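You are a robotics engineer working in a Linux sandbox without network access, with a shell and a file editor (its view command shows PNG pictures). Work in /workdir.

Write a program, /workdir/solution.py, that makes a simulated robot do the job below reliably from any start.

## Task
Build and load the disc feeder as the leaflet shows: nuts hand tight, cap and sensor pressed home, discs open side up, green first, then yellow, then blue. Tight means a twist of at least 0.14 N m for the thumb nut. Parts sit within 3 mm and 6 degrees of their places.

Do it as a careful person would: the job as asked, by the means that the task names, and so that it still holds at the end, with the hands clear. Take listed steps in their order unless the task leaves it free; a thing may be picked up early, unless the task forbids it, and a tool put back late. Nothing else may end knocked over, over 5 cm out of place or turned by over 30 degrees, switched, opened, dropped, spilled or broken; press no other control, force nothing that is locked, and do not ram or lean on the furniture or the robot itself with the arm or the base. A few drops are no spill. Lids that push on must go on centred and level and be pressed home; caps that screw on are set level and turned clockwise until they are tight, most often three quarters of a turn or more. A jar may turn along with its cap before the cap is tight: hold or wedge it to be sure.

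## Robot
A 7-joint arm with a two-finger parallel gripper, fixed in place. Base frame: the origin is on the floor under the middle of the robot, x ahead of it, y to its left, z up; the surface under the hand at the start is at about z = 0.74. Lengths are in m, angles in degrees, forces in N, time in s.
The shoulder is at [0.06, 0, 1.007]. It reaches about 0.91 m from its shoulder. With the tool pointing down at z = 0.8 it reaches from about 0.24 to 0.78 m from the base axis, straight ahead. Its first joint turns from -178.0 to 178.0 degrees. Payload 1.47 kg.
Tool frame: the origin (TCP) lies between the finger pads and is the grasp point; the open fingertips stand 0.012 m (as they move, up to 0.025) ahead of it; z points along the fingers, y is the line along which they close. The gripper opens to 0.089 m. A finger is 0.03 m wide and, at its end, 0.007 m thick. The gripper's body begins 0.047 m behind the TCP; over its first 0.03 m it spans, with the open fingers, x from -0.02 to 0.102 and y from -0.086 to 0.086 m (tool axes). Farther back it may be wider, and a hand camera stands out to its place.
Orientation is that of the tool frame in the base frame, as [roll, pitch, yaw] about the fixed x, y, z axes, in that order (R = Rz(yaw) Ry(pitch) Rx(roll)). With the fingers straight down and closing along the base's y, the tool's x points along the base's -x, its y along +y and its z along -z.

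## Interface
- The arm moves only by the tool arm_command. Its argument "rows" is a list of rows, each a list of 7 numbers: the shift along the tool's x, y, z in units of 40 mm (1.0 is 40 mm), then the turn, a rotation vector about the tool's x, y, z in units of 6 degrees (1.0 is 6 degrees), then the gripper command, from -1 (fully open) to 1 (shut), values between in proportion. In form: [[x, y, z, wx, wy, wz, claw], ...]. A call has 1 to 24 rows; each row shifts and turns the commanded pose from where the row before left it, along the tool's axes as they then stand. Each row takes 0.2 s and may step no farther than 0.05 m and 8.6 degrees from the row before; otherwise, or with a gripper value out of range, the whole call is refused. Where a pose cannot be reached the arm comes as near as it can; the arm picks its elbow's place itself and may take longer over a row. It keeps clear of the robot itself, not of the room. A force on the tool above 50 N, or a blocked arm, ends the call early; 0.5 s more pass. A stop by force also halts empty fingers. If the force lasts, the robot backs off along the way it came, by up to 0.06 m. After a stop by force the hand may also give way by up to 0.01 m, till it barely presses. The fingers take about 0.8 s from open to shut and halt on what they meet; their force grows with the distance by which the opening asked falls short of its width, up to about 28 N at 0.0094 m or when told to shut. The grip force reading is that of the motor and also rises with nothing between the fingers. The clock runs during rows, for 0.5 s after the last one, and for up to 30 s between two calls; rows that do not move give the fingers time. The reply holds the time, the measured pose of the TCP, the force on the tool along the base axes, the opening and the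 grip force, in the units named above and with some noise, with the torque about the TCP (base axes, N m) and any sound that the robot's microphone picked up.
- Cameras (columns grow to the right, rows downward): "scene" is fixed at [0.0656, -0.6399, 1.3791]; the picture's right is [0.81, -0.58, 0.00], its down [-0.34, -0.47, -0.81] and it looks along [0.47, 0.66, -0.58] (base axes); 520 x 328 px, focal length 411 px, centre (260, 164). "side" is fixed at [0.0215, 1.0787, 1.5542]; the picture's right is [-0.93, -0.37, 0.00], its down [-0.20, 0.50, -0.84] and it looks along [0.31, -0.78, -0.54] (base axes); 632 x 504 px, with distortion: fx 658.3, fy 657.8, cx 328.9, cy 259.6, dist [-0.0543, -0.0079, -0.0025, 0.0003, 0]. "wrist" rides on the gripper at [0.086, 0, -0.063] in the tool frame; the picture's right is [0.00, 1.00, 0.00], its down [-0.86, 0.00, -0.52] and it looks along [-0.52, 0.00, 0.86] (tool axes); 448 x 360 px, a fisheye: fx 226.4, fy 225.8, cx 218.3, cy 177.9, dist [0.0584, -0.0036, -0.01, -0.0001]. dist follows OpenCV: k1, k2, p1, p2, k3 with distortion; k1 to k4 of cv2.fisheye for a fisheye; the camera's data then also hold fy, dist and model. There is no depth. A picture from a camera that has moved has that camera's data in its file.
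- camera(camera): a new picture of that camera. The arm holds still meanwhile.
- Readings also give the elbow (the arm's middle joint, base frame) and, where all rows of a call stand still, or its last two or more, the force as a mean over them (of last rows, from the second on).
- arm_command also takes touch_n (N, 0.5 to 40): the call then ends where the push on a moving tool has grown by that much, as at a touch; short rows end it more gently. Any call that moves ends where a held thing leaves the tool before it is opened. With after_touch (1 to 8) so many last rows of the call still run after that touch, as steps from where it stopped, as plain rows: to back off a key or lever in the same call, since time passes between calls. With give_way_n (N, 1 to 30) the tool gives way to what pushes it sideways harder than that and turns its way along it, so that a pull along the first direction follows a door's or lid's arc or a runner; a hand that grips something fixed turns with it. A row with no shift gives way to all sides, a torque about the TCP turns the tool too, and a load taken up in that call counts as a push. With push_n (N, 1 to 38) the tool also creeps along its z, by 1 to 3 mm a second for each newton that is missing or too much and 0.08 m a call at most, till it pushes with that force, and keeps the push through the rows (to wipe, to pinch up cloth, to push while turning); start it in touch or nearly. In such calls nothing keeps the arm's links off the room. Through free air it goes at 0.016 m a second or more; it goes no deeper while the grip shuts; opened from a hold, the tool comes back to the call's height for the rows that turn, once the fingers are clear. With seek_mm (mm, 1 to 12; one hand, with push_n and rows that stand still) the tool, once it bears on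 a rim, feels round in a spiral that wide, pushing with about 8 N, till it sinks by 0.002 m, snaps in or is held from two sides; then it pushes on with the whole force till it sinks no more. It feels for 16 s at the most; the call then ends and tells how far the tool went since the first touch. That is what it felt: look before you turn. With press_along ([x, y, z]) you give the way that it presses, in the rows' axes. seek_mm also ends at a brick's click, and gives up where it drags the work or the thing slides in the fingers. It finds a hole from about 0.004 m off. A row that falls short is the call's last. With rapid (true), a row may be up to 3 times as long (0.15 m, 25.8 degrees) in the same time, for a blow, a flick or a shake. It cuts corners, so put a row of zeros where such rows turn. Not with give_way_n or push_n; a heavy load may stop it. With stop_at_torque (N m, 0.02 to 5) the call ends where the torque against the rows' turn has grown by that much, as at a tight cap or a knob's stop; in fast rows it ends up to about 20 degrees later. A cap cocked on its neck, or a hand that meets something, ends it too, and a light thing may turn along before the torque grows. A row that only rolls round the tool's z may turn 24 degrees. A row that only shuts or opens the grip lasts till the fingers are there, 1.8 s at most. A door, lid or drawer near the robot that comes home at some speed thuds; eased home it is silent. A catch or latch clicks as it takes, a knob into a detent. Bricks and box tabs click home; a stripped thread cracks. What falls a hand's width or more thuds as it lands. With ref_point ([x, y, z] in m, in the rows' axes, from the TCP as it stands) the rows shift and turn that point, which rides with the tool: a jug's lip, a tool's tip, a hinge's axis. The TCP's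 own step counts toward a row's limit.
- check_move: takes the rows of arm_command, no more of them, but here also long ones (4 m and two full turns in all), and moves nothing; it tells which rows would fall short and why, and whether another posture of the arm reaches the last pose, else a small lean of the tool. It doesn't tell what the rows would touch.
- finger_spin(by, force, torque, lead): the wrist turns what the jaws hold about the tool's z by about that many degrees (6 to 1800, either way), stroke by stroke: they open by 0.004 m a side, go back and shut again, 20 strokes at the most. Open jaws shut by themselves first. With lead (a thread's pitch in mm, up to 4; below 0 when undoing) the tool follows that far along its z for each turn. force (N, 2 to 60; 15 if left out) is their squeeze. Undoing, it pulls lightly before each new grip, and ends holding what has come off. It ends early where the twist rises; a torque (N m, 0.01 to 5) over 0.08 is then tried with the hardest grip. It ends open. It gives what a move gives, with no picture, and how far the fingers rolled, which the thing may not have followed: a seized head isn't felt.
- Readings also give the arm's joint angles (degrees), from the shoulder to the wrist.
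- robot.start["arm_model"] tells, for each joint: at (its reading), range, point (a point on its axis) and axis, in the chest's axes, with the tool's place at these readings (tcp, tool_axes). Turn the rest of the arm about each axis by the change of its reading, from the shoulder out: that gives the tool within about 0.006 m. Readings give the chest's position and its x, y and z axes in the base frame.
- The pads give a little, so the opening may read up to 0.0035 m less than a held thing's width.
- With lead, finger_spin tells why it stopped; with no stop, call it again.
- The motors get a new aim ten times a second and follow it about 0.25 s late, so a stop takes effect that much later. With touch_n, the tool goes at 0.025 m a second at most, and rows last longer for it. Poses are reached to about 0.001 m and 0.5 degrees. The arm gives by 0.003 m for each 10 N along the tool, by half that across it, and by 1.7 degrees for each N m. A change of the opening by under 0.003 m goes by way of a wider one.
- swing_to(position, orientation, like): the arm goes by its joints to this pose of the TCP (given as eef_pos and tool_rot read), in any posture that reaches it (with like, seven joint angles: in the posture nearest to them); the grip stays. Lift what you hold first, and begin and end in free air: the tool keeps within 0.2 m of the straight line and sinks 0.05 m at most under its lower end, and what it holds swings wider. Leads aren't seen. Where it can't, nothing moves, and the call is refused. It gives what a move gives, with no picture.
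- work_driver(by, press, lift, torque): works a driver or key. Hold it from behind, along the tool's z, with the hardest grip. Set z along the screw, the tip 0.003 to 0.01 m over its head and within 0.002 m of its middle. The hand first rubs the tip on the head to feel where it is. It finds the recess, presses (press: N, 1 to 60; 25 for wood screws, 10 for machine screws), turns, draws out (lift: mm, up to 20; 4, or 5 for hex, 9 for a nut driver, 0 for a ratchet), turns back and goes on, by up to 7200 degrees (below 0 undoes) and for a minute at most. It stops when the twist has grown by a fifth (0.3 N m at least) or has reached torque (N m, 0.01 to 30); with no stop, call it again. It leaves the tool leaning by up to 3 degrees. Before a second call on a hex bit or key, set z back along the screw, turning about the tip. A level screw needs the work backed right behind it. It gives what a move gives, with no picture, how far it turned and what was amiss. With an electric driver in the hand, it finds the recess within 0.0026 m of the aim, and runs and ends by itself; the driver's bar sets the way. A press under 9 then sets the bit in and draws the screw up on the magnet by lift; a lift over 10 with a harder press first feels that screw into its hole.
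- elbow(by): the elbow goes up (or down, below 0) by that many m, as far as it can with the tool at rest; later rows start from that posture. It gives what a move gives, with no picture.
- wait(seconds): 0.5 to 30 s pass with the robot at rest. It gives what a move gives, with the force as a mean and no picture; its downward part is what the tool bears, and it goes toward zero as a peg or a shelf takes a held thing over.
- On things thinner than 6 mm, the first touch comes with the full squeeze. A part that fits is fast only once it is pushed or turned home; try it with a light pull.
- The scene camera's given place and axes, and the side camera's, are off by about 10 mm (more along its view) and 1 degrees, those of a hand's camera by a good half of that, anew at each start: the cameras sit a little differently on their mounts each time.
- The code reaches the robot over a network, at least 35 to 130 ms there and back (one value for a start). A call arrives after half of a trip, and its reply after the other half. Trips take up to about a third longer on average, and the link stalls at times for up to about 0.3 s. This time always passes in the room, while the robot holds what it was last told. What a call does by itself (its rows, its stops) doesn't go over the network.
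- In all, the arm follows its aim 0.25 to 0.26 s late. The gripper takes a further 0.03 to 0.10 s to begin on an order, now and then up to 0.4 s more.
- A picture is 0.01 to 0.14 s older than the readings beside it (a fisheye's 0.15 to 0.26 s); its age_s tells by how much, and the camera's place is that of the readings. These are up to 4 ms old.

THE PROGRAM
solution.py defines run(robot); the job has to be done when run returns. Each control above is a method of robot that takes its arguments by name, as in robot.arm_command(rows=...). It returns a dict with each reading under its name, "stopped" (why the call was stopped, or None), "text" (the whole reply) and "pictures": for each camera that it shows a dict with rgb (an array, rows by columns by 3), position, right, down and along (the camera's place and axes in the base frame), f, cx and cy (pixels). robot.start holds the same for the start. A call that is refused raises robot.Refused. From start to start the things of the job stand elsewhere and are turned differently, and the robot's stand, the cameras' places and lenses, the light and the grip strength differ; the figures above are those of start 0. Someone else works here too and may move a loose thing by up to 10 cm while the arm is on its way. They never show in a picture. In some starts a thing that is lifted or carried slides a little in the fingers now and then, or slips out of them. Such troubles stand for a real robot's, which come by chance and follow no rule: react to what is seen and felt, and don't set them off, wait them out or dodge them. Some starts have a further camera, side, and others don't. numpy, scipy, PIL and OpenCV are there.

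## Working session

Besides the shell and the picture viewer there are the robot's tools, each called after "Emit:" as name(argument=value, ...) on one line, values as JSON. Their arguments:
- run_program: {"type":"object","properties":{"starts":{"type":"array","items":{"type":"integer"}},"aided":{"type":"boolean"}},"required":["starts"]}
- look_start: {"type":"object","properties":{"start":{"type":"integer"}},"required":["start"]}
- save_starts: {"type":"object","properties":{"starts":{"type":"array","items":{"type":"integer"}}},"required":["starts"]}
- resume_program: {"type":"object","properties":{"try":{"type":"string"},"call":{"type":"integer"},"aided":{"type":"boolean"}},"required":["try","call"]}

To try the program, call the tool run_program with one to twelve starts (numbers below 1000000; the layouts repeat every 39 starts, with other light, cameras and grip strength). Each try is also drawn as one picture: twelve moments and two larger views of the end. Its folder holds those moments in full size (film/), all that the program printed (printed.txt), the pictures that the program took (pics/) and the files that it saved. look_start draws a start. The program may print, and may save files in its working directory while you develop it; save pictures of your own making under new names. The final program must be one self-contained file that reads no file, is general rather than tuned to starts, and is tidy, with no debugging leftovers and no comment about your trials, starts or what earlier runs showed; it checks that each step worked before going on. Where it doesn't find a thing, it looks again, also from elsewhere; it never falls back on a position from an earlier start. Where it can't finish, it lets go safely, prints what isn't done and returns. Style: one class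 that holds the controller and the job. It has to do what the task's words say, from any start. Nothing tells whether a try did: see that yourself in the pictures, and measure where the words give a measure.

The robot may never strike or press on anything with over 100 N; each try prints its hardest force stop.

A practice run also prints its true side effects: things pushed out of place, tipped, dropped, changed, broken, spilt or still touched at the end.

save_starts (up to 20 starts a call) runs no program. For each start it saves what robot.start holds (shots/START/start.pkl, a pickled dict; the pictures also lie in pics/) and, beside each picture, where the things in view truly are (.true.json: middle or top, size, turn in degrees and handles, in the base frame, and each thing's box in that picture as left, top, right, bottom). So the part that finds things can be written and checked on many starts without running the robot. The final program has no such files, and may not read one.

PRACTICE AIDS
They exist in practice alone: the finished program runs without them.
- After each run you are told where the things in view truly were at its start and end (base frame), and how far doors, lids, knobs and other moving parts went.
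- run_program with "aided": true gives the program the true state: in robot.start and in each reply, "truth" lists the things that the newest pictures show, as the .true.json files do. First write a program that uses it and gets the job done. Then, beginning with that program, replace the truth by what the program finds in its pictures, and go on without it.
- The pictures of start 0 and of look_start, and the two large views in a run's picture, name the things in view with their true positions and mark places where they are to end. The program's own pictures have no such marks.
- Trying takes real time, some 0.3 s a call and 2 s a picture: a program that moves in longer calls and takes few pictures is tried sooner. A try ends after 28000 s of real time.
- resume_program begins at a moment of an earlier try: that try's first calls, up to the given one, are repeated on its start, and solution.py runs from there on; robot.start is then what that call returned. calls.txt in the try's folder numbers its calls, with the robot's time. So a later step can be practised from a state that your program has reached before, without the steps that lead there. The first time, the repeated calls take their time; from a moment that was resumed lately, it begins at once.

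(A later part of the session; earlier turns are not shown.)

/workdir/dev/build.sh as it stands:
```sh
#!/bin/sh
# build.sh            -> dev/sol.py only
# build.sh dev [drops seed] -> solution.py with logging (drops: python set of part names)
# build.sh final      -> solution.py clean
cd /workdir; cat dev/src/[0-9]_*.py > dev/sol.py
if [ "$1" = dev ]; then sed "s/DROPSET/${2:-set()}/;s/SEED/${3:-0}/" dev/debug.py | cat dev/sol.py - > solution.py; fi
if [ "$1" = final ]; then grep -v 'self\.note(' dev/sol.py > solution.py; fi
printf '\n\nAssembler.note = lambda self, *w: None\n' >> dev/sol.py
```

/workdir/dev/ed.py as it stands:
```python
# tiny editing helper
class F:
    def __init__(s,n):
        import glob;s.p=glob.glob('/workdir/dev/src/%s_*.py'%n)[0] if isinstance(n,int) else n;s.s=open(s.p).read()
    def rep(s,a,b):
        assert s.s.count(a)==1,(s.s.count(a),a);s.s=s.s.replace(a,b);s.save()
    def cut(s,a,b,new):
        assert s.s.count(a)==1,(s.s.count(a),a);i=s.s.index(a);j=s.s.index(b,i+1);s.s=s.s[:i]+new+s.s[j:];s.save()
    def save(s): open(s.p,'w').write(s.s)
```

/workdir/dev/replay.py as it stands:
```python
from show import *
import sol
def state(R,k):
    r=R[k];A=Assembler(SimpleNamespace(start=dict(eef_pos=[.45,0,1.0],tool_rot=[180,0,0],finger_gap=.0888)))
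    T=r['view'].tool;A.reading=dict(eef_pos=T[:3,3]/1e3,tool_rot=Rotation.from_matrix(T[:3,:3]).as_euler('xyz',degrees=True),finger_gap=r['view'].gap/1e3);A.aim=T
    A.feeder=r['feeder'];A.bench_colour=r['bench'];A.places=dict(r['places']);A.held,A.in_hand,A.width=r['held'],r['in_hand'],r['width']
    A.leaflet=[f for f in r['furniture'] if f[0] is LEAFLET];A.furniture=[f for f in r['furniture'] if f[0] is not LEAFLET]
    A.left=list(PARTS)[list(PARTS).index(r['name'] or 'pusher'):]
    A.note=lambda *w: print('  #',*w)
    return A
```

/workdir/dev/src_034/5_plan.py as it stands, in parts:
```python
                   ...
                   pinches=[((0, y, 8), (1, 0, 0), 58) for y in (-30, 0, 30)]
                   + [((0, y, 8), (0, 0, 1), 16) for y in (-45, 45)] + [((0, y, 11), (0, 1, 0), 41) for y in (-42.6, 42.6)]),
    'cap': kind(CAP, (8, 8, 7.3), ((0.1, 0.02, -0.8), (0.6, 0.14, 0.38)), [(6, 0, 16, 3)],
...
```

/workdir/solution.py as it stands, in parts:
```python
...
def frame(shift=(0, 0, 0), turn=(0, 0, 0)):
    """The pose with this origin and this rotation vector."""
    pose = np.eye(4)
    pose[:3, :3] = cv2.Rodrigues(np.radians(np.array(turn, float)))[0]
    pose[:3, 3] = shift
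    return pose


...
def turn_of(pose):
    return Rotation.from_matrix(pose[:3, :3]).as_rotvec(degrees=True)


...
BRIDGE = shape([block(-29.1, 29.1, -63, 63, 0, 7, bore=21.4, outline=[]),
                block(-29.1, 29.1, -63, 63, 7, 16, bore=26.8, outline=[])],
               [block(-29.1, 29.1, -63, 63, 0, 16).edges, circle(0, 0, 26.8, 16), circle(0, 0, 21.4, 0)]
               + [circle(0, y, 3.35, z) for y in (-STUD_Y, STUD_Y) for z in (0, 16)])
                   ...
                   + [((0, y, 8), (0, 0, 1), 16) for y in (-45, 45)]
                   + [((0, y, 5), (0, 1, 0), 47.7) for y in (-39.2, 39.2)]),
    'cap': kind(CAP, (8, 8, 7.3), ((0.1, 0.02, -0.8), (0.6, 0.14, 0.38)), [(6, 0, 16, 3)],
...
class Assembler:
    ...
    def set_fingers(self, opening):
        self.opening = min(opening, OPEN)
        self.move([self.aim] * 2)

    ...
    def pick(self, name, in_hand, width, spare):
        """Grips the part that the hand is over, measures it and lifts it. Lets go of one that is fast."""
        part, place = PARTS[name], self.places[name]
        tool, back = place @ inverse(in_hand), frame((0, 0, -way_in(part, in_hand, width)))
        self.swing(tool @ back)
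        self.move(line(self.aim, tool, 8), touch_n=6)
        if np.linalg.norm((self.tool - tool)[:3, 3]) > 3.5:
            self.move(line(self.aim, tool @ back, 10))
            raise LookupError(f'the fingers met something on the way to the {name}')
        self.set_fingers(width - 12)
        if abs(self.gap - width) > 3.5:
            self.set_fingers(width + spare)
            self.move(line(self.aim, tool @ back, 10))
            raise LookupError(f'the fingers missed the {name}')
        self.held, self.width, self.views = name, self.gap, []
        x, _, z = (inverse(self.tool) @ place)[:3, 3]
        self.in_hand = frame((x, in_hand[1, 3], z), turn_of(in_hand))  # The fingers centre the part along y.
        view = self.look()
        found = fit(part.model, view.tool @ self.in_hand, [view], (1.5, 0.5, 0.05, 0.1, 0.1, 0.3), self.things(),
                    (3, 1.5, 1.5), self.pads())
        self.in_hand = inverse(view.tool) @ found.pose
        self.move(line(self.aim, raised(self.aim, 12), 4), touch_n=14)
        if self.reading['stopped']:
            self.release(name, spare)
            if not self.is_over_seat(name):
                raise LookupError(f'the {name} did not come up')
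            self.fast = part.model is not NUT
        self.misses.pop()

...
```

Emit:
run_program(starts=[235,236,237,239,241,242,244,245,246,248,251,261])

```text
start 235: the program ran to its end; ended at 1148 s after 612 calls; force stops 0; side effects: none; picture: runs/037_start235/film.png
truly, at the start (base frame, m): pusher block middle [0.253, 0.226, 0.759], turned -45.0 degrees; air cylinder middle [0.353, 0.449, 0.761], turned 175.0 degrees; magazine bridge middle [0.543, 0.029, 0.748], turned 169.0 degrees; magazine tube middle [0.253, 0.068, 0.78], turned 45.0 degrees; test disc middle [0.668, 0.342, 0.752], turned -102.0 degrees; test disc middle [0.477, 0.364, 0.756], turned 143.0 degrees; test disc middle [0.399, 0.38, 0.756], turned -163.0 degrees; light sensor middle [0.341, -0.171, 0.761], turned 83.0 degrees; thumb nut middle [0.442, -0.289, 0.746], turned -105.0 degrees; thumb nut middle [0.299, -0.212, 0.75], turned 28.0 degrees; pivot cap middle [0.615, 0.338, 0.748], turned 119.0 degrees; kitting tray middle [0.396, -0.169, 0.746], turned -90.0 degrees; leaflet middle [0.734, 0.056, 0.873], turned -82.0 degrees
truly, at the end (base frame, m): pusher block middle [0.423, 0.117, 0.773], turned -89.0 degrees; air cylinder middle [0.423, 0.193, 0.787], turned -90.0 degrees; magazine bridge middle [0.423, 0.058, 0.789], turned 90.0 degrees; magazine tube middle [0.424, 0.058, 0.827], turned 45.0 degrees; test disc middle [0.423, 0.059, 0.766], turned -37.0 degrees; test disc middle [0.425, 0.059, 0.79], turned -165.0 degrees; test disc middle [0.423, 0.058, 0.814], turned -121.0 degrees; light sensor middle [0.469, -0.01, 0.771], turned -90.0 degrees; thumb nut middle [0.472, 0.058, 0.803], turned -17.0 degrees; thumb nut middle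 [0.374, 0.058, 0.803], turned 56.0 degrees; pivot cap middle [0.423, 0.249, 0.794], turned -1.0 degrees; kitting tray middle [0.396, -0.169, 0.746], turned -90.0 degrees; leaflet middle [0.734, 0.056, 0.873], turned -82.0 degrees; kitting tray middle [0.394, 0.381, 0.746], turned -89.0 degrees
The feeder is built and loaded.

start 236: the program ran to its end; ended at 1208 s after 642 calls; force stops 0; side effects: none; picture: runs/037_start236/film.png
truly, at the start (base frame, m): pusher block middle [0.677, 0.043, 0.759], turned -49.0 degrees; air cylinder middle [0.577, -0.173, 0.757], turned -98.0 degrees; magazine bridge middle [0.444, -0.534, 0.752], turned -102.0 degrees; magazine tube middle [0.599, -0.625, 0.78], turned 50.0 degrees; test disc middle [0.282, -0.21, 0.752], turned 145.0 degrees; test disc middle [0.283, 0.011, 0.756], turned -72.0 degrees; test disc middle [0.578, -0.011, 0.752], turned 62.0 degrees; light sensor middle [0.461, -0.702, 0.757], turned -82.0 degrees; thumb nut middle [0.522, -0.352, 0.746], turned 2.0 degrees; thumb nut middle [0.306, -0.328, 0.746], turned 166.0 degrees; pivot cap middle [0.518, -0.175, 0.748], turned -165.0 degrees; kitting tray middle [0.379, -0.575, 0.746], turned -91.0 degrees
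truly, at the end (base frame, m): pusher block middle [0.423, -0.283, 0.773], turned -90.0 degrees; air cylinder middle [0.423, -0.208, 0.787], turned -90.0 degrees; magazine bridge middle [0.423, -0.342, 0.789], turned -90.0 degrees; magazine tube middle [0.423, -0.343, 0.827], turned 53.0 degrees; test disc middle [0.423, -0.342, 0.766], turned 104.0 degrees; test disc middle [0.424, -0.342, 0.79], turned -172.0 degrees; test disc middle [0.423, -0.343, 0.814], turned -31.0 degrees; light sensor middle [0.469, -0.41, 0.771], turned -90.0 degrees; thumb nut middle [0.374, -0.342, 0.803], turned -45.0 degrees; thumb nut middle [0.472, -0.342, 0.803], turned 163.0 degrees; pivot cap middle [0.423, -0.151, 0.794], turned -105.0 degrees; kitting tray middle [0.379, -0.575, 0.746], turned -91.0 degrees; kitting tray middle [0.39, 0.007, 0.746], turned -90.0 degrees; leaflet middle [0.743, -0.275, 0.873], turned -83.0 degrees
Trying again: the held thing left the tool; the commanded pose is now the measured one.
The feeder is built and loaded.

start 237: the program ran to its end; ended at 987 s after 493 calls; force stops 0; side effects: none; picture: runs/037_start237/film.png
truly, at the start (base frame, m): pusher block middle [0.188, 0.443, 0.759], turned 46.0 degrees; air cylinder middle [0.189, 0.617, 0.761], turned -49.0 degrees; magazine bridge middle [0.639, 0.304, 0.752], turned -46.0 degrees; magazine tube middle [0.587, 0.156, 0.784], turned -129.0 degrees; test disc middle [0.499, 0.559, 0.752], turned -153.0 degrees; test disc middle [0.289, 0.647, 0.756], turned 37.0 degrees; test disc middle [0.102, 0.463, 0.752], turned -40.0 degrees; light sensor middle [0.393, 0.282, 0.757], turned 74.0 degrees; thumb nut middle [0.493, 0.1, 0.746], turned 179.0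 degrees; thumb nut middle [0.573, 0.495, 0.746], turned -79.0 degrees; pivot cap middle [0.322, 0.33, 0.748], turned 76.0 degrees
truly, at the end (base frame, m): pusher block middle [0.429, 0.453, 0.773], turned -45.0 degrees; air cylinder middle [0.376, 0.506, 0.787], turned -45.0 degrees; magazine bridge middle [0.471, 0.411, 0.789], turned -45.0 degrees; magazine tube middle [0.47, 0.41, 0.827], turned -100.0 degrees; test disc middle [0.47, 0.411, 0.766], turned -119.0 degrees; test disc middle [0.471, 0.411, 0.79], turned 103.0 degrees; test disc middle [0.47, 0.409, 0.814], turned 8.0 degrees; light sensor middle [0.551, 0.395, 0.771], turned -45.0 degrees; thumb nut middle [0.436, 0.376, 0.803], turned -151.0 degrees; thumb nut middle [0.505, 0.445, 0.803], turned -156.0 degrees; pivot cap middle [0.335, 0.546, 0.794], turned 164.0 degrees; kitting tray middle [0.635, 0.24, 0.746], turned -49.0 degrees; leaflet middle [0.618, 0.653, 0.873], turned -47.0 degrees; kitting tray middle [0.209, 0.634, 0.746], turned -46.0 degrees
The feeder is built and loaded.

start 239: the program ran to its end; ended at 1271 s after 683 calls; force stops 0; side effects: none; picture: runs/037_start239/film.png
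truly, at the start (base frame, m): pusher block middle [0.137, 0.659, 0.763], turned 151.0 degrees; air cylinder middle [0.182, 0.393, 0.757], turned 175.0 degrees; magazine bridge middle [0.27, 0.26, 0.748], turned -110.0 degrees; magazine tube middle [0.632, 0.318, 0.78], turned 34.0 degrees; test disc middle [0.301, 0.633, 0.752], turned -64.0 degrees; test disc middle [0.037, 0.583, 0.756], turned 129.0 degrees; test disc middle [0.043, 0.463, 0.756], turned 111.0 degrees; light sensor middle [0.524, 0.104, 0.761], turned -145.0 degrees; thumb nut middle [0.538, 0.309, 0.75], turned 176.0 degrees; thumb nut middle [0.712, 0.249, 0.746], turned 50.0 degrees; pivot cap middle [0.024, 0.691, 0.748], turned -133.0 degrees; kitting tray middle [0.09, 0.579, 0.746], turned -47.0 degrees
truly, at the end (base frame, m): pusher block middle [0.323, 0.417, 0.773], turned -44.0 degrees; air cylinder middle [0.269, 0.471, 0.787], turned -45.0 degrees; magazine bridge middle [0.364, 0.376, 0.789], turned -45.0 degrees; magazine tube middle [0.365, 0.376, 0.827], turned 52.0 degrees; test disc middle [0.364, 0.375, 0.766], turned -34.0 degrees; test disc middle [0.364, 0.377, 0.79], turned 170.0 degrees; test disc middle [0.364, 0.375, 0.814], turned 155.0 degrees; light sensor middle [0.445, 0.36, 0.771], turned -45.0 degrees; thumb nut middle [0.33, 0.341, 0.803], turned 161.0 degrees; thumb nut middle [0.399, 0.41, 0.803], turned 63.0 degrees; pivot cap middle [0.229, 0.511, 0.794], turned 48.0 degrees; kitting tray middle [0.508, 0.197, 0.746], turned -45.0 degrees; kitting tray middle [0.09, 0.579, 0.746], turned -47.0 degrees; leaflet middle [0.481, 0.679, 0.873], turned -41.0 degrees
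Trying again: the tube is not where it was.
Trying again: the held thing left the tool; the commanded pose is now the measured one.
The feeder is built and loaded.

start 241: the program ran to its end; ended at 1031 s after 519 calls; force stops 0; side effects: none; picture: runs/037_start241/film.png
truly, at the start (base frame, m): pusher block middle [0.398, 0.748, 0.759], turned 52.0 degrees; air cylinder middle [0.294, 0.355, 0.76], turned 20.0 degrees; magazine bridge middle [0.651, 0.202, 0.752], turned -37.0 degrees; magazine tube middle [0.492, 0.035, 0.78], turned 135.0 degrees; test disc middle [0.144, 0.373, 0.752], turned 64.0 degrees; test disc middle [0.082, 0.433, 0.752], turned -56.0 degrees; test disc middle [0.545, 0.43, 0.752], turned 130.0 degrees; light sensor middle [0.604, 0.377, 0.757], turned 11.0 degrees; thumb nut middle [0.574, 0.011, 0.746], turned 158.0 degrees; thumb nut middle [0.671, 0.071, 0.75], turned 29.0 degrees; pivot cap middle [0.16, 0.529, 0.751], turned -151.0 degrees; kitting tray middle [0.246, 0.529, 0.746], turned -45.0 degrees
truly, at the end (base frame, m): pusher block middle [0.464, 0.347, 0.773], turned -45.0 degrees; air cylinder middle [0.411, 0.4, 0.787], turned -45.0 degrees; magazine bridge middle [0.506, 0.305, 0.789], turned -45.0 degrees; magazine tube middle [0.506, 0.305, 0.827], turned 160.0 degrees; test disc middle [0.506, 0.304, 0.766], turned -51.0 degrees; test disc middle [0.506, 0.304, 0.79], turned 167.0 degrees; test disc middle [0.506, 0.305, 0.814], turned 37.0 degrees; light sensor middle [0.586, 0.289, 0.771], turned -45.0 degrees; thumb nut middle [0.54, 0.339, 0.803], turned 127.0 degrees; thumb nut middle [0.471, 0.27, 0.803], turned 41.0 degrees; pivot cap middle [0.371, 0.44, 0.794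], turned 74.0 degrees; kitting tray middle [0.656, 0.139, 0.746], turned -40.0 degrees; leaflet middle [0.656, 0.577, 0.873], turned -46.0 degrees; kitting tray middle [0.246, 0.529, 0.746], turned -45.0 degrees
The feeder is built and loaded.

start 242: the program ran to its end; ended at 1021 s after 513 calls; force stops 0; side effects: none; picture: runs/037_start242/film.png
truly, at the start (base frame, m): pusher block middle [0.166, 0.484, 0.763], turned -18.0 degrees; air cylinder middle [0.262, 0.352, 0.757], turned -40.0 degrees; magazine bridge middle [0.383, 0.215, 0.748], turned 79.0 degrees; magazine tube middle [0.658, 0.198, 0.784], turned 127.0 degrees; test disc middle [0.204, 0.33, 0.752], turned 126.0 degrees; test disc middle [0.086, 0.401, 0.752], turned -111.0 degrees; test disc middle [0.418, 0.577, 0.752], turned 121.0 degrees; light sensor middle [0.514, 0.427, 0.757], turned -36.0 degrees; thumb nut middle [0.458, 0.073, 0.746], turned -169.0 degrees; thumb nut middle [0.595, 0.125, 0.75], turned 94.0 degrees; pivot cap middle [0.056, 0.464, 0.748], turned -105.0 degrees; kitting tray middle [0.201, 0.579, 0.746], turned -41.0 degrees
truly, at the end (base frame, m): pusher block middle [0.429, 0.382, 0.773], turned -45.0 degrees; air cylinder middle [0.376, 0.435, 0.787], turned -45.0 degrees; magazine bridge middle [0.47, 0.34, 0.789], turned 135.0 degrees; magazine tube middle [0.47, 0.34, 0.827], turned 152.0 degrees; test disc middle [0.47, 0.341, 0.766], turned 17.0 degrees; test disc middle [0.471, 0.34, 0.79], turned 115.0 degrees; test disc middle [0.469, 0.341, 0.814], turned -34.0 degrees; light sensor middle [0.551, 0.325, 0.771], turned -45.0 degrees; thumb nut middle [0.505, 0.375, 0.803], turned 169.0 degrees; thumb nut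 middle [0.436, 0.305, 0.803], turned 97.0 degrees; pivot cap middle [0.335, 0.475, 0.794], turned -60.0 degrees; kitting tray middle [0.613, 0.136, 0.746], turned -43.0 degrees; leaflet middle [0.598, 0.613, 0.873], turned -43.0 degrees; kitting tray middle [0.201, 0.579, 0.746], turned -41.0 degrees
Trying again: the first nut is not where it was.
The feeder is built and loaded.

start 244: the program ran to its end; ended at 1931 s after 881 calls; force stops 0; side effects: none; picture: runs/037_start244/film.png
truly, at the start (base frame, m): pusher block middle [0.262, 0.435, 0.759], turned 20.0 degrees; air cylinder middle [0.212, 0.638, 0.761], turned -174.0 degrees; magazine bridge middle [0.797, 0.356, 0.748], turned 29.0 degrees; magazine tube middle [0.442, 0.159, 0.78], turned 167.0 degrees; test disc middle [0.367, 0.682, 0.756], turned -56.0 degrees; test disc middle [0.142, 0.49, 0.752], turned -115.0 degrees; test disc middle [0.352, 0.305, 0.752], turned 63.0 degrees; light sensor middle [0.539, 0.147, 0.761], turned -59.0 degrees; thumb nut middle [0.596, 0.177, 0.75], turned 14.0 degrees; thumb nut middle [0.472, 0.245, 0.746], turned -127.0 degrees; pivot cap middle [0.38, 0.211, 0.748], turned 167.0 degrees; kitting tray middle [0.277, 0.621, 0.746], turned -48.0 degrees
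truly, at the end (base frame, m): pusher block middle [0.464, 0.417, 0.773], turned -45.0 degrees; air cylinder middle [0.411, 0.471, 0.787], turned -45.0 degrees; magazine bridge middle [0.806, 0.356, 0.748], turned 34.0 degrees; magazine tube middle [0.442, 0.159, 0.78], turned 167.0 degrees; test disc middle [0.367, 0.682, 0.756], turned -56.0 degrees; test disc middle [0.142, 0.49, 0.752], turned -115.0 degrees; test disc middle [0.352, 0.305, 0.752], turned 63.0 degrees; light sensor middle [0.586, 0.36, 0.771], turned -45.0 degrees; thumb nut middle [0.596, 0.177, 0.75], turned 14.0 degrees; thumb nut middle [0.472, 0.245, 0.746], turned -127.0 degrees; pivot cap middle [0.38, 0.211, 0.748], turned 167.0 degrees; kitting tray middle [0.649, 0.197, 0.746], turned -45.0 degrees; leaflet middle [0.666, 0.663, 0.873], turned -39.0 degrees
Trying again: the fingers missed the bridge.
Trying again: the fingers missed the bridge.
Trying again: the fingers missed the bridge.
Trying again: the hand cannot get at the bridge.
Trying again: the fingers missed the bridge.
Trying again: the hand cannot get at the bridge.
Trying again: the hand cannot get at the bridge.
Trying again: the fingers missed the bridge.
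Trying again: the fingers missed the bridge.
Trying again: the fingers missed the bridge.
Trying again: the hand cannot get at the bridge.
Trying again: the hand cannot get at the bridge.
Trying again: the fingers missed the bridge.
Trying again: the fingers missed the bridge.
Trying again: the fingers missed the bridge.
Trying again: the hand cannot get at the bridge.
Trying again: the hand cannot get at the bridge.
Trying again: the fingers missed the bridge.
Trying again: the fingers missed the bridge.
Trying again: the hand cannot get at the bridge.
Stopped: the bridge could not be fitted. Not fitted: bridge, cap, first nut, second nut, tube, green disc, yellow disc, blue disc.

start 245: the program ran to its end; ended at 1355 s after 770 calls; force stops 0; side effects: none; picture: runs/037_start245/film.png
truly, at the start (base frame, m): pusher block middle [0.114, 0.624, 0.763], turned -30.0 degrees; air cylinder middle [0.186, 0.55, 0.761], turned -117.0 degrees; magazine bridge middle [0.518, 0.18, 0.752], turned -40.0 degrees; magazine tube middle [0.328, 0.235, 0.78], turned -131.0 degrees; test disc middle [0.206, 0.272, 0.752], turned -137.0 degrees; test disc middle [0.32, 0.699, 0.752], turned -35.0 degrees; test disc middle [0.276, 0.308, 0.752], turned -43.0 degrees; light sensor middle [0.268, 0.218, 0.757], turned 122.0 degrees; thumb nut middle [0.358, 0.151, 0.746], turned 170.0 degrees; thumb nut middle [0.379, 0.203, 0.746], turned 137.0 degrees; pivot cap middle [0.314, 0.542, 0.748], turned -115.0 degrees; leaflet middle [0.605, 0.457, 0.873], turned -53.0 degrees; kitting tray middle [0.52, 0.116, 0.746], turned -43.0 degrees; kitting tray middle [0.124, 0.56, 0.746], turned -49.0 degrees
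truly, at the end (base frame, m): pusher block middle [0.358, 0.382, 0.773], turned -45.0 degrees; air cylinder middle [0.304, 0.436, 0.787], turned -45.0 degrees; magazine bridge middle [0.399, 0.34, 0.789], turned -45.0 degrees; magazine tube middle [0.399, 0.34, 0.827], turned -130.0 degrees; test disc middle [0.4, 0.341, 0.766], turned -61.0 degrees; test disc middle [0.398, 0.341, 0.79], turned 26.0 degrees; test disc middle [0.399, 0.339, 0.814], turned 31.0 degrees; light sensor middle [0.48, 0.325, 0.771], turned -45.0 degrees; thumb nut middle [0.365, 0.305, 0.803], turned 134.0 degrees; thumb nut middle [0.434, 0.375, 0.803], turned 146.0 degrees; pivot cap middle [0.264, 0.475, 0.794], turned -32.0 degrees; kitting tray middle [0.52, 0.116, 0.746], turned -43.0 degrees; leaflet middle [0.605, 0.457, 0.873], turned -53.0 degrees; kitting tray middle [0.124, 0.56, 0.746], turned -49.0 degrees
Trying again: the held thing left the tool; the commanded pose is now the measured one.
Trying again: the green disc is not where it was.
The feeder is built and loaded.

start 246: the program ran to its end; ended at 1090 s after 581 calls; force stops 0; side effects: none; picture: runs/037_start246/film.png
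truly, at the start (base frame, m): pusher block middle [0.338, 0.197, 0.759], turned 69.0 degrees; air cylinder middle [0.394, 0.433, 0.761], turned -114.0 degrees; magazine bridge middle [0.684, 0.083, 0.752], turned -42.0 degrees; magazine tube middle [0.583, -0.129, 0.78], turned 75.0 degrees; test disc middle [0.642, 0.265, 0.752], turned -104.0 degrees; test disc middle [0.282, 0.477, 0.756], turned -95.0 degrees; test disc middle [0.433, 0.593, 0.752], turned 6.0 degrees; light sensor middle [0.883, 0.148, 0.757], turned -102.0 degrees; thumb nut middle [0.438, 0.042, 0.746], turned -12.0 degrees; thumb nut middle [0.805, 0.158, 0.746], turned 29.0 degrees; pivot cap middle [0.403, 0.136, 0.748], turned 61.0 degrees; kitting tray middle [0.283, 0.402, 0.746], turned -33.0 degrees; leaflet middle [0.691, 0.467, 0.873], turned -35.0 degrees
truly, at the end (base frame, m): pusher block middle [0.499, 0.24, 0.773], turned -44.0 degrees; air cylinder middle [0.446, 0.294, 0.787], turned -45.0 degrees; magazine bridge middle [0.541, 0.199, 0.789], turned -45.0 degrees; magazine tube middle [0.542, 0.199, 0.827], turned 104.0 degrees; test disc middle [0.542, 0.2, 0.766], turned -167.0 degrees; test disc middle [0.541, 0.201, 0.79], turned 171.0 degrees; test disc middle [0.542, 0.2, 0.814], turned -114.0 degrees; light sensor middle [0.622, 0.183, 0.771], turned -45.0 degrees; thumb nut middle [0.506, 0.164, 0.803], turned -14.0 degrees; thumb nut middle [0.576, 0.233, 0.803], turned 29.0 degrees; pivot cap middle [0.406, 0.334, 0.794], turned -179.0 degrees; kitting tray middle [0.684, 0.02, 0.746], turned -45.0 degrees; kitting tray middle [0.283, 0.402, 0.746], turned -33.0 degrees; leaflet middle [0.691, 0.467, 0.873], turned -35.0 degrees
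Trying again: the cylinder is not where it was.
The feeder is built and loaded.

start 248: the program ran to its end; ended at 1324 s after 691 calls; force stops 0; side effects: none; picture: runs/037_start248/film.png
truly, at the start (base frame, m): pusher block middle [0.431, 0.705, 0.759], turned 145.0 degrees; air cylinder middle [0.329, 0.485, 0.761], turned -14.0 degrees; magazine bridge middle [0.617, -0.033, 0.752], turned -134.0 degrees; magazine tube middle [0.811, 0.147, 0.78], turned 162.0 degrees; test disc middle [0.34, 0.182, 0.752], turned 10.0 degrees; test disc middle [0.255, 0.215, 0.752], turned -138.0 degrees; test disc middle [0.212, 0.338, 0.756], turned -41.0 degrees; light sensor middle [0.678, 0.05, 0.761], turned -158.0 degrees; thumb nut middle [0.379, 0.101, 0.746], turned 153.0 degrees; thumb nut middle [0.576, -0.122, 0.746], turned 86.0 degrees; pivot cap middle [0.085, 0.38, 0.748], turned 104.0 degrees; kitting tray middle [0.693, 0.029, 0.746], turned -53.0 degrees
truly, at the end (base frame, m): pusher block middle [0.5, 0.241, 0.773], turned -45.0 degrees; air cylinder middle [0.446, 0.294, 0.787], turned -45.0 degrees; magazine bridge middle [0.541, 0.199, 0.789], turned -45.0 degrees; magazine tube middle [0.542, 0.199, 0.827], turned 176.0 degrees; test disc middle [0.541, 0.199, 0.766], turned -108.0 degrees; test disc middle [0.541, 0.199, 0.79], turned 130.0 degrees; test disc middle [0.542, 0.198, 0.814], turned -145.0 degrees; light sensor middle [0.622, 0.183, 0.771], turned -45.0 degrees; thumb nut middle [0.506, 0.164, 0.803], turned 133.0 degrees; thumb nut middle [0.576, 0.233, 0.803], turned 114.0 degrees; pivot cap middle [0.406, 0.334, 0.794], turned -14.0 degrees; kitting tray middle [0.693, 0.029, 0.746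], turned -53.0 degrees; leaflet middle [0.638, 0.489, 0.873], turned -35.0 degrees; kitting tray middle [0.281, 0.423, 0.746], turned -45.0 degrees
Trying again: the held thing left the tool; the commanded pose is now the measured one.
The feeder is built and loaded.

start 251: the program ran to its end; ended at 1096 s after 580 calls; force stops 0; side effects: none; picture: runs/037_start251/film.png
truly, at the start (base frame, m): pusher block middle [0.367, -0.235, 0.759], turned -144.0 degrees; air cylinder middle [0.631, -0.139, 0.761], turned -149.0 degrees; magazine bridge middle [0.226, -0.635, 0.752], turned 179.0 degrees; magazine tube middle [0.141, -0.565, 0.784], turned -139.0 degrees; test disc middle [0.808, -0.232, 0.752], turned 162.0 degrees; test disc middle [0.685, -0.22, 0.756], turned 30.0 degrees; test disc middle [0.779, -0.42, 0.752], turned 113.0 degrees; light sensor middle [0.472, -0.493, 0.757], turned 76.0 degrees; thumb nut middle [0.295, -0.512, 0.746], turned -47.0 degrees; thumb nut middle [0.431, -0.558, 0.746], turned -71.0 degrees; pivot cap middle [0.565, -0.083, 0.751], turned 162.0 degrees; kitting tray middle [0.199, -0.6, 0.746], turned -136.0 degrees
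truly, at the end (base frame, m): pusher block middle [0.417, -0.393, 0.773], turned -135.0 degrees; air cylinder middle [0.471, -0.34, 0.787], turned -135.0 degrees; magazine bridge middle [0.376, -0.435, 0.789], turned -135.0 degrees; magazine tube middle [0.376, -0.435, 0.827], turned -124.0 degrees; test disc middle [0.377, -0.435, 0.766], turned 44.0 degrees; test disc middle [0.375, -0.434, 0.79], turned -88.0 degrees; test disc middle [0.375, -0.435, 0.814], turned 12.0 degrees; light sensor middle [0.36, -0.516, 0.771], turned -135.0 degrees; thumb nut middle [0.341, -0.4, 0.803], turned 10.0 degrees; thumb nut middle [0.41, -0.47, 0.803], turned -89.0 degrees; pivot cap middle [0.51, -0.3, 0.794], turned -144.0 degrees; kitting tray middle [0.199, -0.6, 0.746], turned -136.0 degrees; kitting tray middle [0.6, -0.175, 0.746], turned -135.0 degrees; leaflet middle [0.592, -0.661, 0.873], turned -128.0 degrees
Trying again: the cap is not where it was.
The feeder is built and loaded.

start 261: the program ran to its end; ended at 1177 s after 609 calls; force stops 0; side effects: none; picture: runs/037_start261/film.png
truly, at the start (base frame, m): pusher block middle [0.443, 0.471, 0.763], turned 131.0 degrees; air cylinder middle [0.263, 0.161, 0.757], turned -51.0 degrees; magazine bridge middle [0.445, -0.197, 0.752], turned 21.0 degrees; magazine tube middle [0.327, -0.204, 0.784], turned -171.0 degrees; test disc middle [0.546, 0.267, 0.752], turned 158.0 degrees; test disc middle [0.702, 0.421, 0.752], turned 84.0 degrees; test disc middle [0.297, 0.274, 0.752], turned -122.0 degrees; light sensor middle [0.215, -0.199, 0.757], turned -97.0 degrees; thumb nut middle [0.673, -0.219, 0.746], turned 25.0 degrees; thumb nut middle [0.251, 0.021, 0.746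], turned -165.0 degrees; pivot cap middle [0.298, 0.447, 0.751], turned -115.0 degrees; kitting tray middle [0.378, 0.419, 0.746], turned -94.0 degrees; linen tray middle [0.368, 0.655, 0.755], turned -90.0 degrees
truly, at the end (base frame, m): pusher block middle [0.423, 0.117, 0.773], turned -90.0 degrees; air cylinder middle [0.423, 0.193, 0.787], turned -90.0 degrees; magazine bridge middle [0.423, 0.058, 0.789], turned 90.0 degrees; magazine tube middle [0.422, 0.058, 0.827], turned -125.0 degrees; test disc middle [0.422, 0.058, 0.766], turned -150.0 degrees; test disc middle [0.423, 0.058, 0.79], turned 145.0 degrees; test disc middle [0.423, 0.059, 0.814], turned -81.0 degrees; light sensor middle [0.469, -0.01, 0.771], turned -90.0 degrees; thumb nut middle [0.472, 0.058, 0.803], turned 39.0 degrees; thumb nut middle [0.374, 0.058, 0.803], turned -153.0 degrees; pivot cap middle [0.423, 0.249, 0.794], turned -84.0 degrees; kitting tray middle [0.398, -0.17, 0.746], turned -90.0 degrees; leaflet middle [0.74, 0.06, 0.873], turned -102.0 degrees; kitting tray middle [0.378, 0.419, 0.746], turned -94.0 degrees
Trying again: the cylinder is not where it was.
The feeder is built and loaded.
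```

```bash
cd /workdir; ls runs/037_start244 | head; head -c 900 runs/037_start244/calls.txt; echo; wc -l runs/037_start244/calls.txt; awk '/== install bridge/,/== install cap/' runs/026_start10/log.txt | cut -c1-200 | grep -v "travel<" | head -40
```

```text
calls.txt
film
film.png
pics
printed.txt
solution.py
1 0.8 s arm_command
2 4.9 s swing_to
3 6.4 s swing_to
4 7.7 s swing_to
5 9.0 s swing_to
6 10.1 s wait
7 10.1 s camera
8 12.2 s swing_to
9 13.2 s swing_to
10 14.3 s wait
11 14.4 s camera
12 15.9 s swing_to
13 16.9 s wait
14 17.0 s camera
15 18.7 s swing_to
16 19.8 s wait
17 19.9 s camera
18 21.1 s swing_to
19 22.1 s swing_to
20 23.2 s wait
21 23.3 s camera
22 24.7 s swing_to
23 26.5 s swing_to
24 27.5 s swing_to
25 28.5 s swing_to
26 29.6 s wait
27 29.7 s camera
28 31.2 s swing_to
29 32.3 s wait
30 32.4 s camera
31 34.5 s swing_to
32 35.6 s wait
33 35.7 s camera
34 37.3 s swing_to
35 38.3 s wait
36 38.4 s camera
37 39.7 s swing_to
38 41.5 s swing_to
39 42.6 s wait
40 42.7 s camera
41 56.8 s swing_to
42 58.7 s swing_to
43 60.2 s swing_to
44 61.3 s swing_to
45 62.9 s swing_to
46 64.0 s wait
47 64.1 s camera
48 65.3 s swing_to
49 67.2 s swing_to
50 68.6 s swing_to
51 69.4 s swing_to
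52 70.5 
881 runs/037_start244/calls.txt
== install bridge cpu 78
  view 33 inspect<approach<install
  # settle bridge 0.79 265.39 rival 0.79 264.28 lean 0.02 0.02 [-0.15 -0.24 -0.06]
  # newest 0.79
  # grip [-17.64  42.6   23.79] [-166.88   -0.    -67.45] 41 20 twist -0.11 lean 44.00
185 set_fingers<reach_for<approach 2  [720.2 361.9 833.2] F [0.  0.6 0.8] gap 61.0 J [29 46  0 94  1 -4 -1]   
  view 34 inspect<approach<install
  # settle bridge 0.81 300.27 rival 0.81 301.33 lean 0.05 0.04 [-0.13 -0.13  0.19]
  # newest 0.86
189 pick<install<work   [747.2 376.1 800.6] F [ 0.6 -0.9  0.7] gap 61.0 J [28 56  0 82  1 -2 -2]   dev 1
190 pick<install<work 6 {'touch_n': 6} [772.1 390.9 772.2] F [0.9 0.4 1.1] gap 61.0 J [29 65  0 69  1  2 -1]   
191 set_fingers<pick<install 2  [772.1 391.6 774.6] F [-0.8  0.1  3.1] gap 38.1 J [29 65  0 70  1  2 -1]   
  view 35 pick<install<_install2
  # gripped 0.89 [0.69 1.52 0.68] [-0.61  0.81  4.64]
194 pick<install<work 3 {'touch_n': 14} [771.2 389.8 781.2] F [ 0.1 -0.5 -2. ] gap 37.6 J [29 64  0 71  1  2 -1]   
  view 36 check_hold<park<install
  # hold 0.80 [-1.04  0.04  1.05] [-0.   -0.    0.03] <
  # hold 0.84 [-1.12  0.06  0.98] [ 0.1  -0.43  0.22] 
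  # park [685.   247.5  780.54] lean 45.00 part lean 0.99
209 park<install<work 5 {'touch_n': 3} [684.  248.1 780.4] F [ 0.5  1.3 -1.2] gap 37.6 J [ 71  58 -50 106   8   4  57] STOP stopped in row 5: the force on the tool changed by as much as was asked; the
210 set_fingers<release<park 2  [684.  248.  780.5] F [-0.2 -0.2  0.5] gap 52.3 J [ 71  58 -50 106   8   4  57]   
211 release<park<install 4  [658.7 255.9 806.4] F [0.1 0.4 0. ] gap 52.3 J [ 77  54 -53 112   8   5  57]   
221 set_fingers<hover<approach 2  [676.1 204.1 837. ] F [ 0.5 -0.5 -0.7] gap 89.1 J [ 18  43   1  77  -1  60 -54]   
  view 37 inspect<approach<install
  # settle bridge 0.82 287.59 rival 0.81 287.00 lean 0.01 0.01 [0.67 0.06 0.12]
  # newest 0.81
  # grip [-0.   -0.   24.58] [-127.28 -127.28   -0.  ] 58 20 twist 54.38 lean 0.01
224 set_fingers<reach_for<approach 2  [676.1 204.1 837. ] F [-0.1  0.  -0.3] gap 78.3 J [ 18  43   1  77  -1  60 -54]   
  view 38 inspect<approach<install
  # settle bridge 0.83 310.40 rival 0.83 310.51 lean 0.06 0.06 [-0.06 -0.07  0.1 ]
  # newest 0.84
229 pick<install<work   [676.4 204.3 792.3] F [-1.  -0.1 -0.5] gap 78.3 J [ 18  46   1  79  -1  55 -54]   dev 0
230 pick<install<work 3 {'touch_n': 6} [675.9 203.7 769.2] F [ 0.2  0.4 -0.4] gap 78.3 J [ 18  48   1  79  -1  52 -54]   
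231 set_fingers<pick<install 2  [675.9 203.5 769.5] F [-0.8 -0.5  1.4] gap 58.0 J [ 18  48   1  79  -1  52 -54]   
  view 39 pick<install<_install2
  # gripped 0.78 [-0.39  0.19 -0.03] [-0.69 -0.74  0.21]
234 pick<install<work 4 {'touch_n': 14} [675.6 204.  781.4] F [ 0.1  0.7 -2.3] gap 58.0 J [ 18  47   1  79  -1  54 -54]   
  view 40 check_hold<bring<put
  # hold 0.77 [-0.02 -0.06 -0.08] [ 0.01 -0.03  0.01] <
  # hold 0.79 [-0.15 -0.11 -0.02] [ 0.08 -0.23  0.06] 
```

View /workdir/runs/037_start244/film.png

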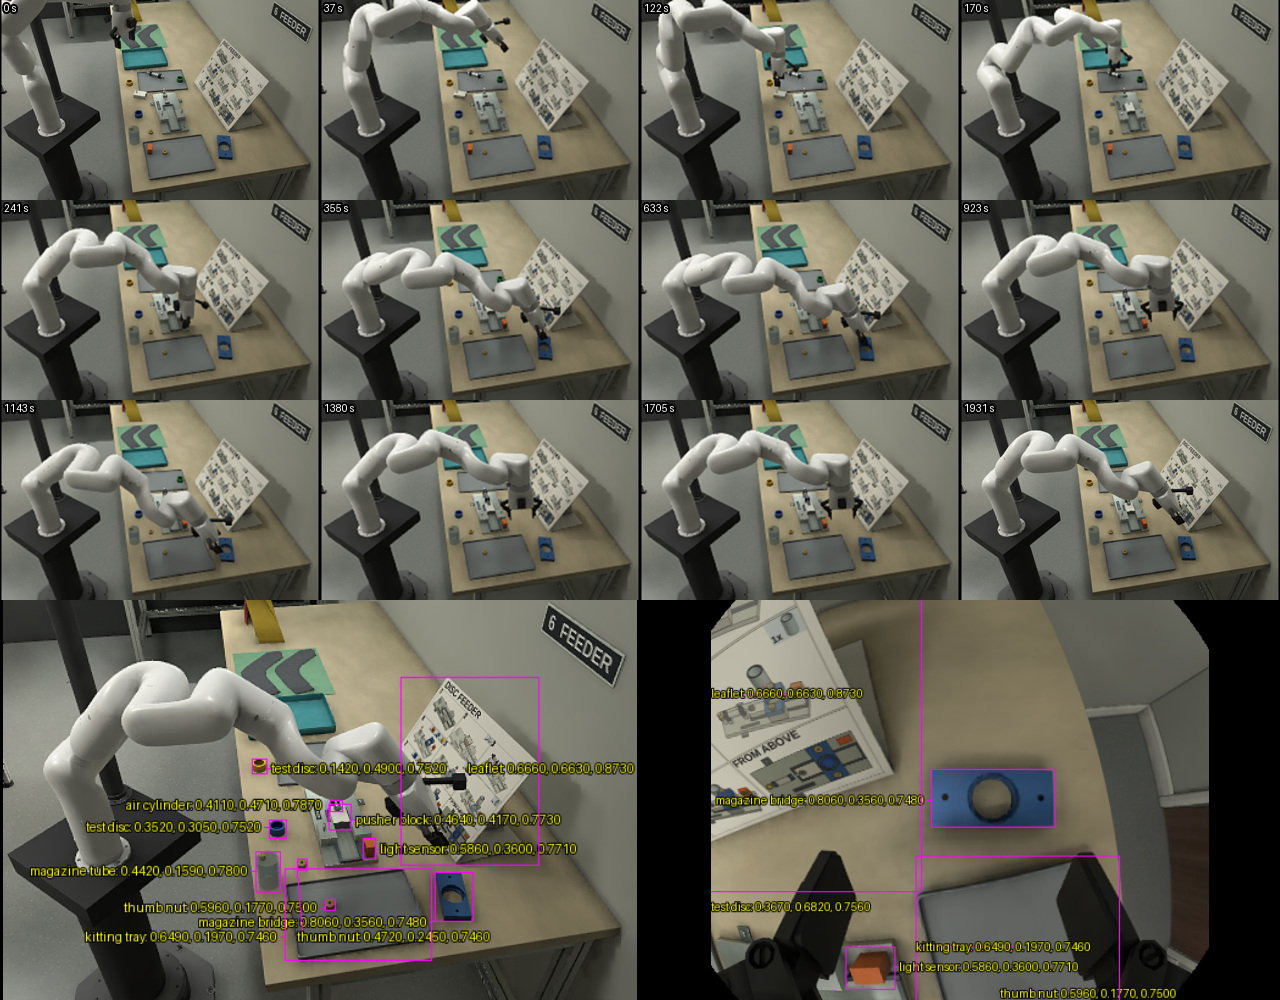

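```bash
cd /workdir; cat > /tmp/e.py <<'EOF'
from ed import *
f=F(5)
f.rep("[((0, y, 5), (0, 1, 0), 47.7) for y in (-39.2, 39.2)]","[((0, y, 11), (0, 1, 0), 41) for y in (-42.6, 42.6)]")
f=F(6)
f.rep("""        if abs(self.gap - width) > 3.5:
            self.set_fingers(width + spare)
""","""        in_bore = part.model is BRIDGE and abs(in_hand[1, 3]) > 30  # That bore is stepped, so the width is unsure.
        if abs(self.gap - width) > (8 if in_bore else 3.5):
            self.set_fingers(width + spare)
""")
f.rep("""        self.in_hand = frame((x, in_hand[1, 3], z), turn_of(in_hand))  # The fingers centre the part along y.
""","""        y = np.sign(in_hand[1, 3]) * (BRIDGE.high[1] - self.gap / 2) if in_bore else in_hand[1, 3]
        self.in_hand = frame((x, y, z), turn_of(in_hand))
""")
EOF
cd dev; PYTHONPATH=$PYTHONPATH:. python3 /tmp/e.py; cd ..; dev/build.sh final; diff dev/final_037.py solution.py; sed -n 30,80p dev/t_plan.py
```

```text
745c745
<                    + [((0, y, 5), (0, 1, 0), 47.7) for y in (-39.2, 39.2)]),
---
>                    + [((0, y, 11), (0, 1, 0), 41) for y in (-42.6, 42.6)]),
1491c1491,1492
<         if abs(self.gap - width) > 3.5:
---
>         in_bore = part.model is BRIDGE and abs(in_hand[1, 3]) > 30  # That bore is stepped, so the width is unsure.
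>         if abs(self.gap - width) > (8 if in_bore else 3.5):
1497c1498,1499
<         self.in_hand = frame((x, in_hand[1, 3], z), turn_of(in_hand))  # The fingers centre the part along y.
---
>         y = np.sign(in_hand[1, 3]) * (BRIDGE.high[1] - self.gap / 2) if in_bore else in_hand[1, 3]
>         self.in_hand = frame((x, y, z), turn_of(in_hand))
            s.gap=max(g,w);s.check('rows')
        if 'push_n' in o: s.T=s.A._seat
        return s.read()
    def swing_to(s,position,orientation,like):
        s.calls+=1;s.swings+=1;T=frame(np.array(position)*1e3,Rotation.from_euler('xyz',orientation,degrees=True).as_rotvec(degrees=True));q0=s.q;q1,m=solve(T,like);s.far+=m>1
        who=sys._getframe(2).f_code.co_name
        for t in np.linspace(0,1,int(np.abs(q1-q0).max()/3)+2)[1:]: s.q=q0+(q1-q0)*t;s.T=forward(s.q)[0];s.check(who)
        s.T=T;s.q=q1;return s.read()
    def wait(s,seconds): return s.read()
    def finger_spin(s,**o): s.gap=32;return s.read('twist')
class Blind(Assembler):
    def look(s): return SimpleNamespace(tool=s.tool)
    def inspect(s,name): pass
    def check_hold(s): return 0
    def is_home(s,name): s.places[name]=s.feeder@PARTS[name].goal;return True
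    def plan_grip(s,name): g=Assembler.plan_grip(s,name);s._w=g and g[1];return g
    def drag(s,tool,shift): s.point_at(tool);s.story.append('drag(lean%.0f)'%(180-lean_of(tool)));s.places[s._name]=frame(shift)@s.places[s._name];s.move(line(s.aim,raised(s.aim,35),8))
    def seat(s,name,goal): s._seat=goal@inverse(s.in_hand);return Assembler.seat(s,name,goal)
    def note(s,*w):
        if w[0]=='grip' and w[-1]>1: s.story.append('%s:tilt%.0f'%(s._name[:6],w[-1]))
        if w[0]=='park': s.story.append('%s:park(%.0f,%.0f)'%(s._name[:6],w[3],w[5]))
        if w[0]=='MISHAP': s.story.append(str(w[1]))
sol.fit=lambda model,start,*a,**k: SimpleNamespace(pose=start,support=1,merit=1)
def world(st):
    R=Mock();A=R.A=Blind(R);A.story=[];_,x,y,yaw=FE[st];W=A.feeder=level(x*1e3,y*1e3,740,yaw);L=layout(st);A.furniture=[(FEEDER,W)]
    names={'pusher block':['pusher'],'air cylinder':['cylinder'],'magazine bridge':['bridge'],'magazine tube':['tube'],'test disc':['green disc','yellow disc','blue disc'],'light sensor':['sensor'],'thumb nut':['first nut','second nut'],'pivot cap':['cap']}
    for t in L:
        P=level(t['centre'][0]*1e3,t['centre'][1]*1e3,t['foot_top_z'][0]*1e3,t['yaw'])
        if t['name']=='leaflet': A.leaflet=[(LEAFLET,P)]
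        elif t['name']=='kitting tray': A.furniture.append((TRAY,P))
        elif names.get(t['name']): A.places[names[t['name']].pop(0)]=P
    if not A.leaflet: A.leaflet=[(LEAFLET,W@level(0,310,0))]
    return R,A
if __name__=='__main__':
  for st in map(int,sys.argv[1:]):
    R,A=world(st);t=time.time()
    for n in PARTS:
        A._name=n;A.left=list(PARTS)[list(PARTS).index(n):]
        if n not in A.places: A.places[n]=A.feeder@PARTS[n].goal;A.story.append('('+n+')');continue
        try: A.install(n)
        except RuntimeError as e: A.story.append('FATAL %s'%e);A.held=None;A.places[n]=A.feeder@PARTS[n].goal
    print(st,'calls',R.calls,R.swings,'low',R.low,'far',R.far,'j3,5',R.j[[2,4]].round(),A.story,'%.0fs'%(time.time()-t),flush=True)
```

```bash
cd /workdir; sed -i "s/def seat(s,name,goal): s._seat=goal@inverse(s.in_hand)/def seat(s,name,goal): s._seat=raised(goal,6*('nut' in name))@inverse(s.in_hand)/" dev/t_plan.py; (OMP_NUM_THREADS=1 timeout 150 python3 dev/t_plan.py 10 2>&1 | tail -4 | cut -c1-400 & OMP_NUM_THREADS=1 timeout 150 python3 dev/t_plan.py 34 2>&1 | tail -4 | cut -c1-400; wait); cp solution.py dev/final_038.py
```

```text
10 calls 275 175 low (9.5, 'bridge:cargo') far 0 j3,5 [21. 27.] ['bridge:tilt44', 'green :tilt10', 'green :park(10,0)'] 56s
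34 calls 283 183 low (4.6, 'bridge:reach_for') far 0 j3,5 [39. 32.] ['cylind:tilt44', 'sensor:tilt28', 'yellow:tilt10', 'yellow:park(10,0)'] 88s
```

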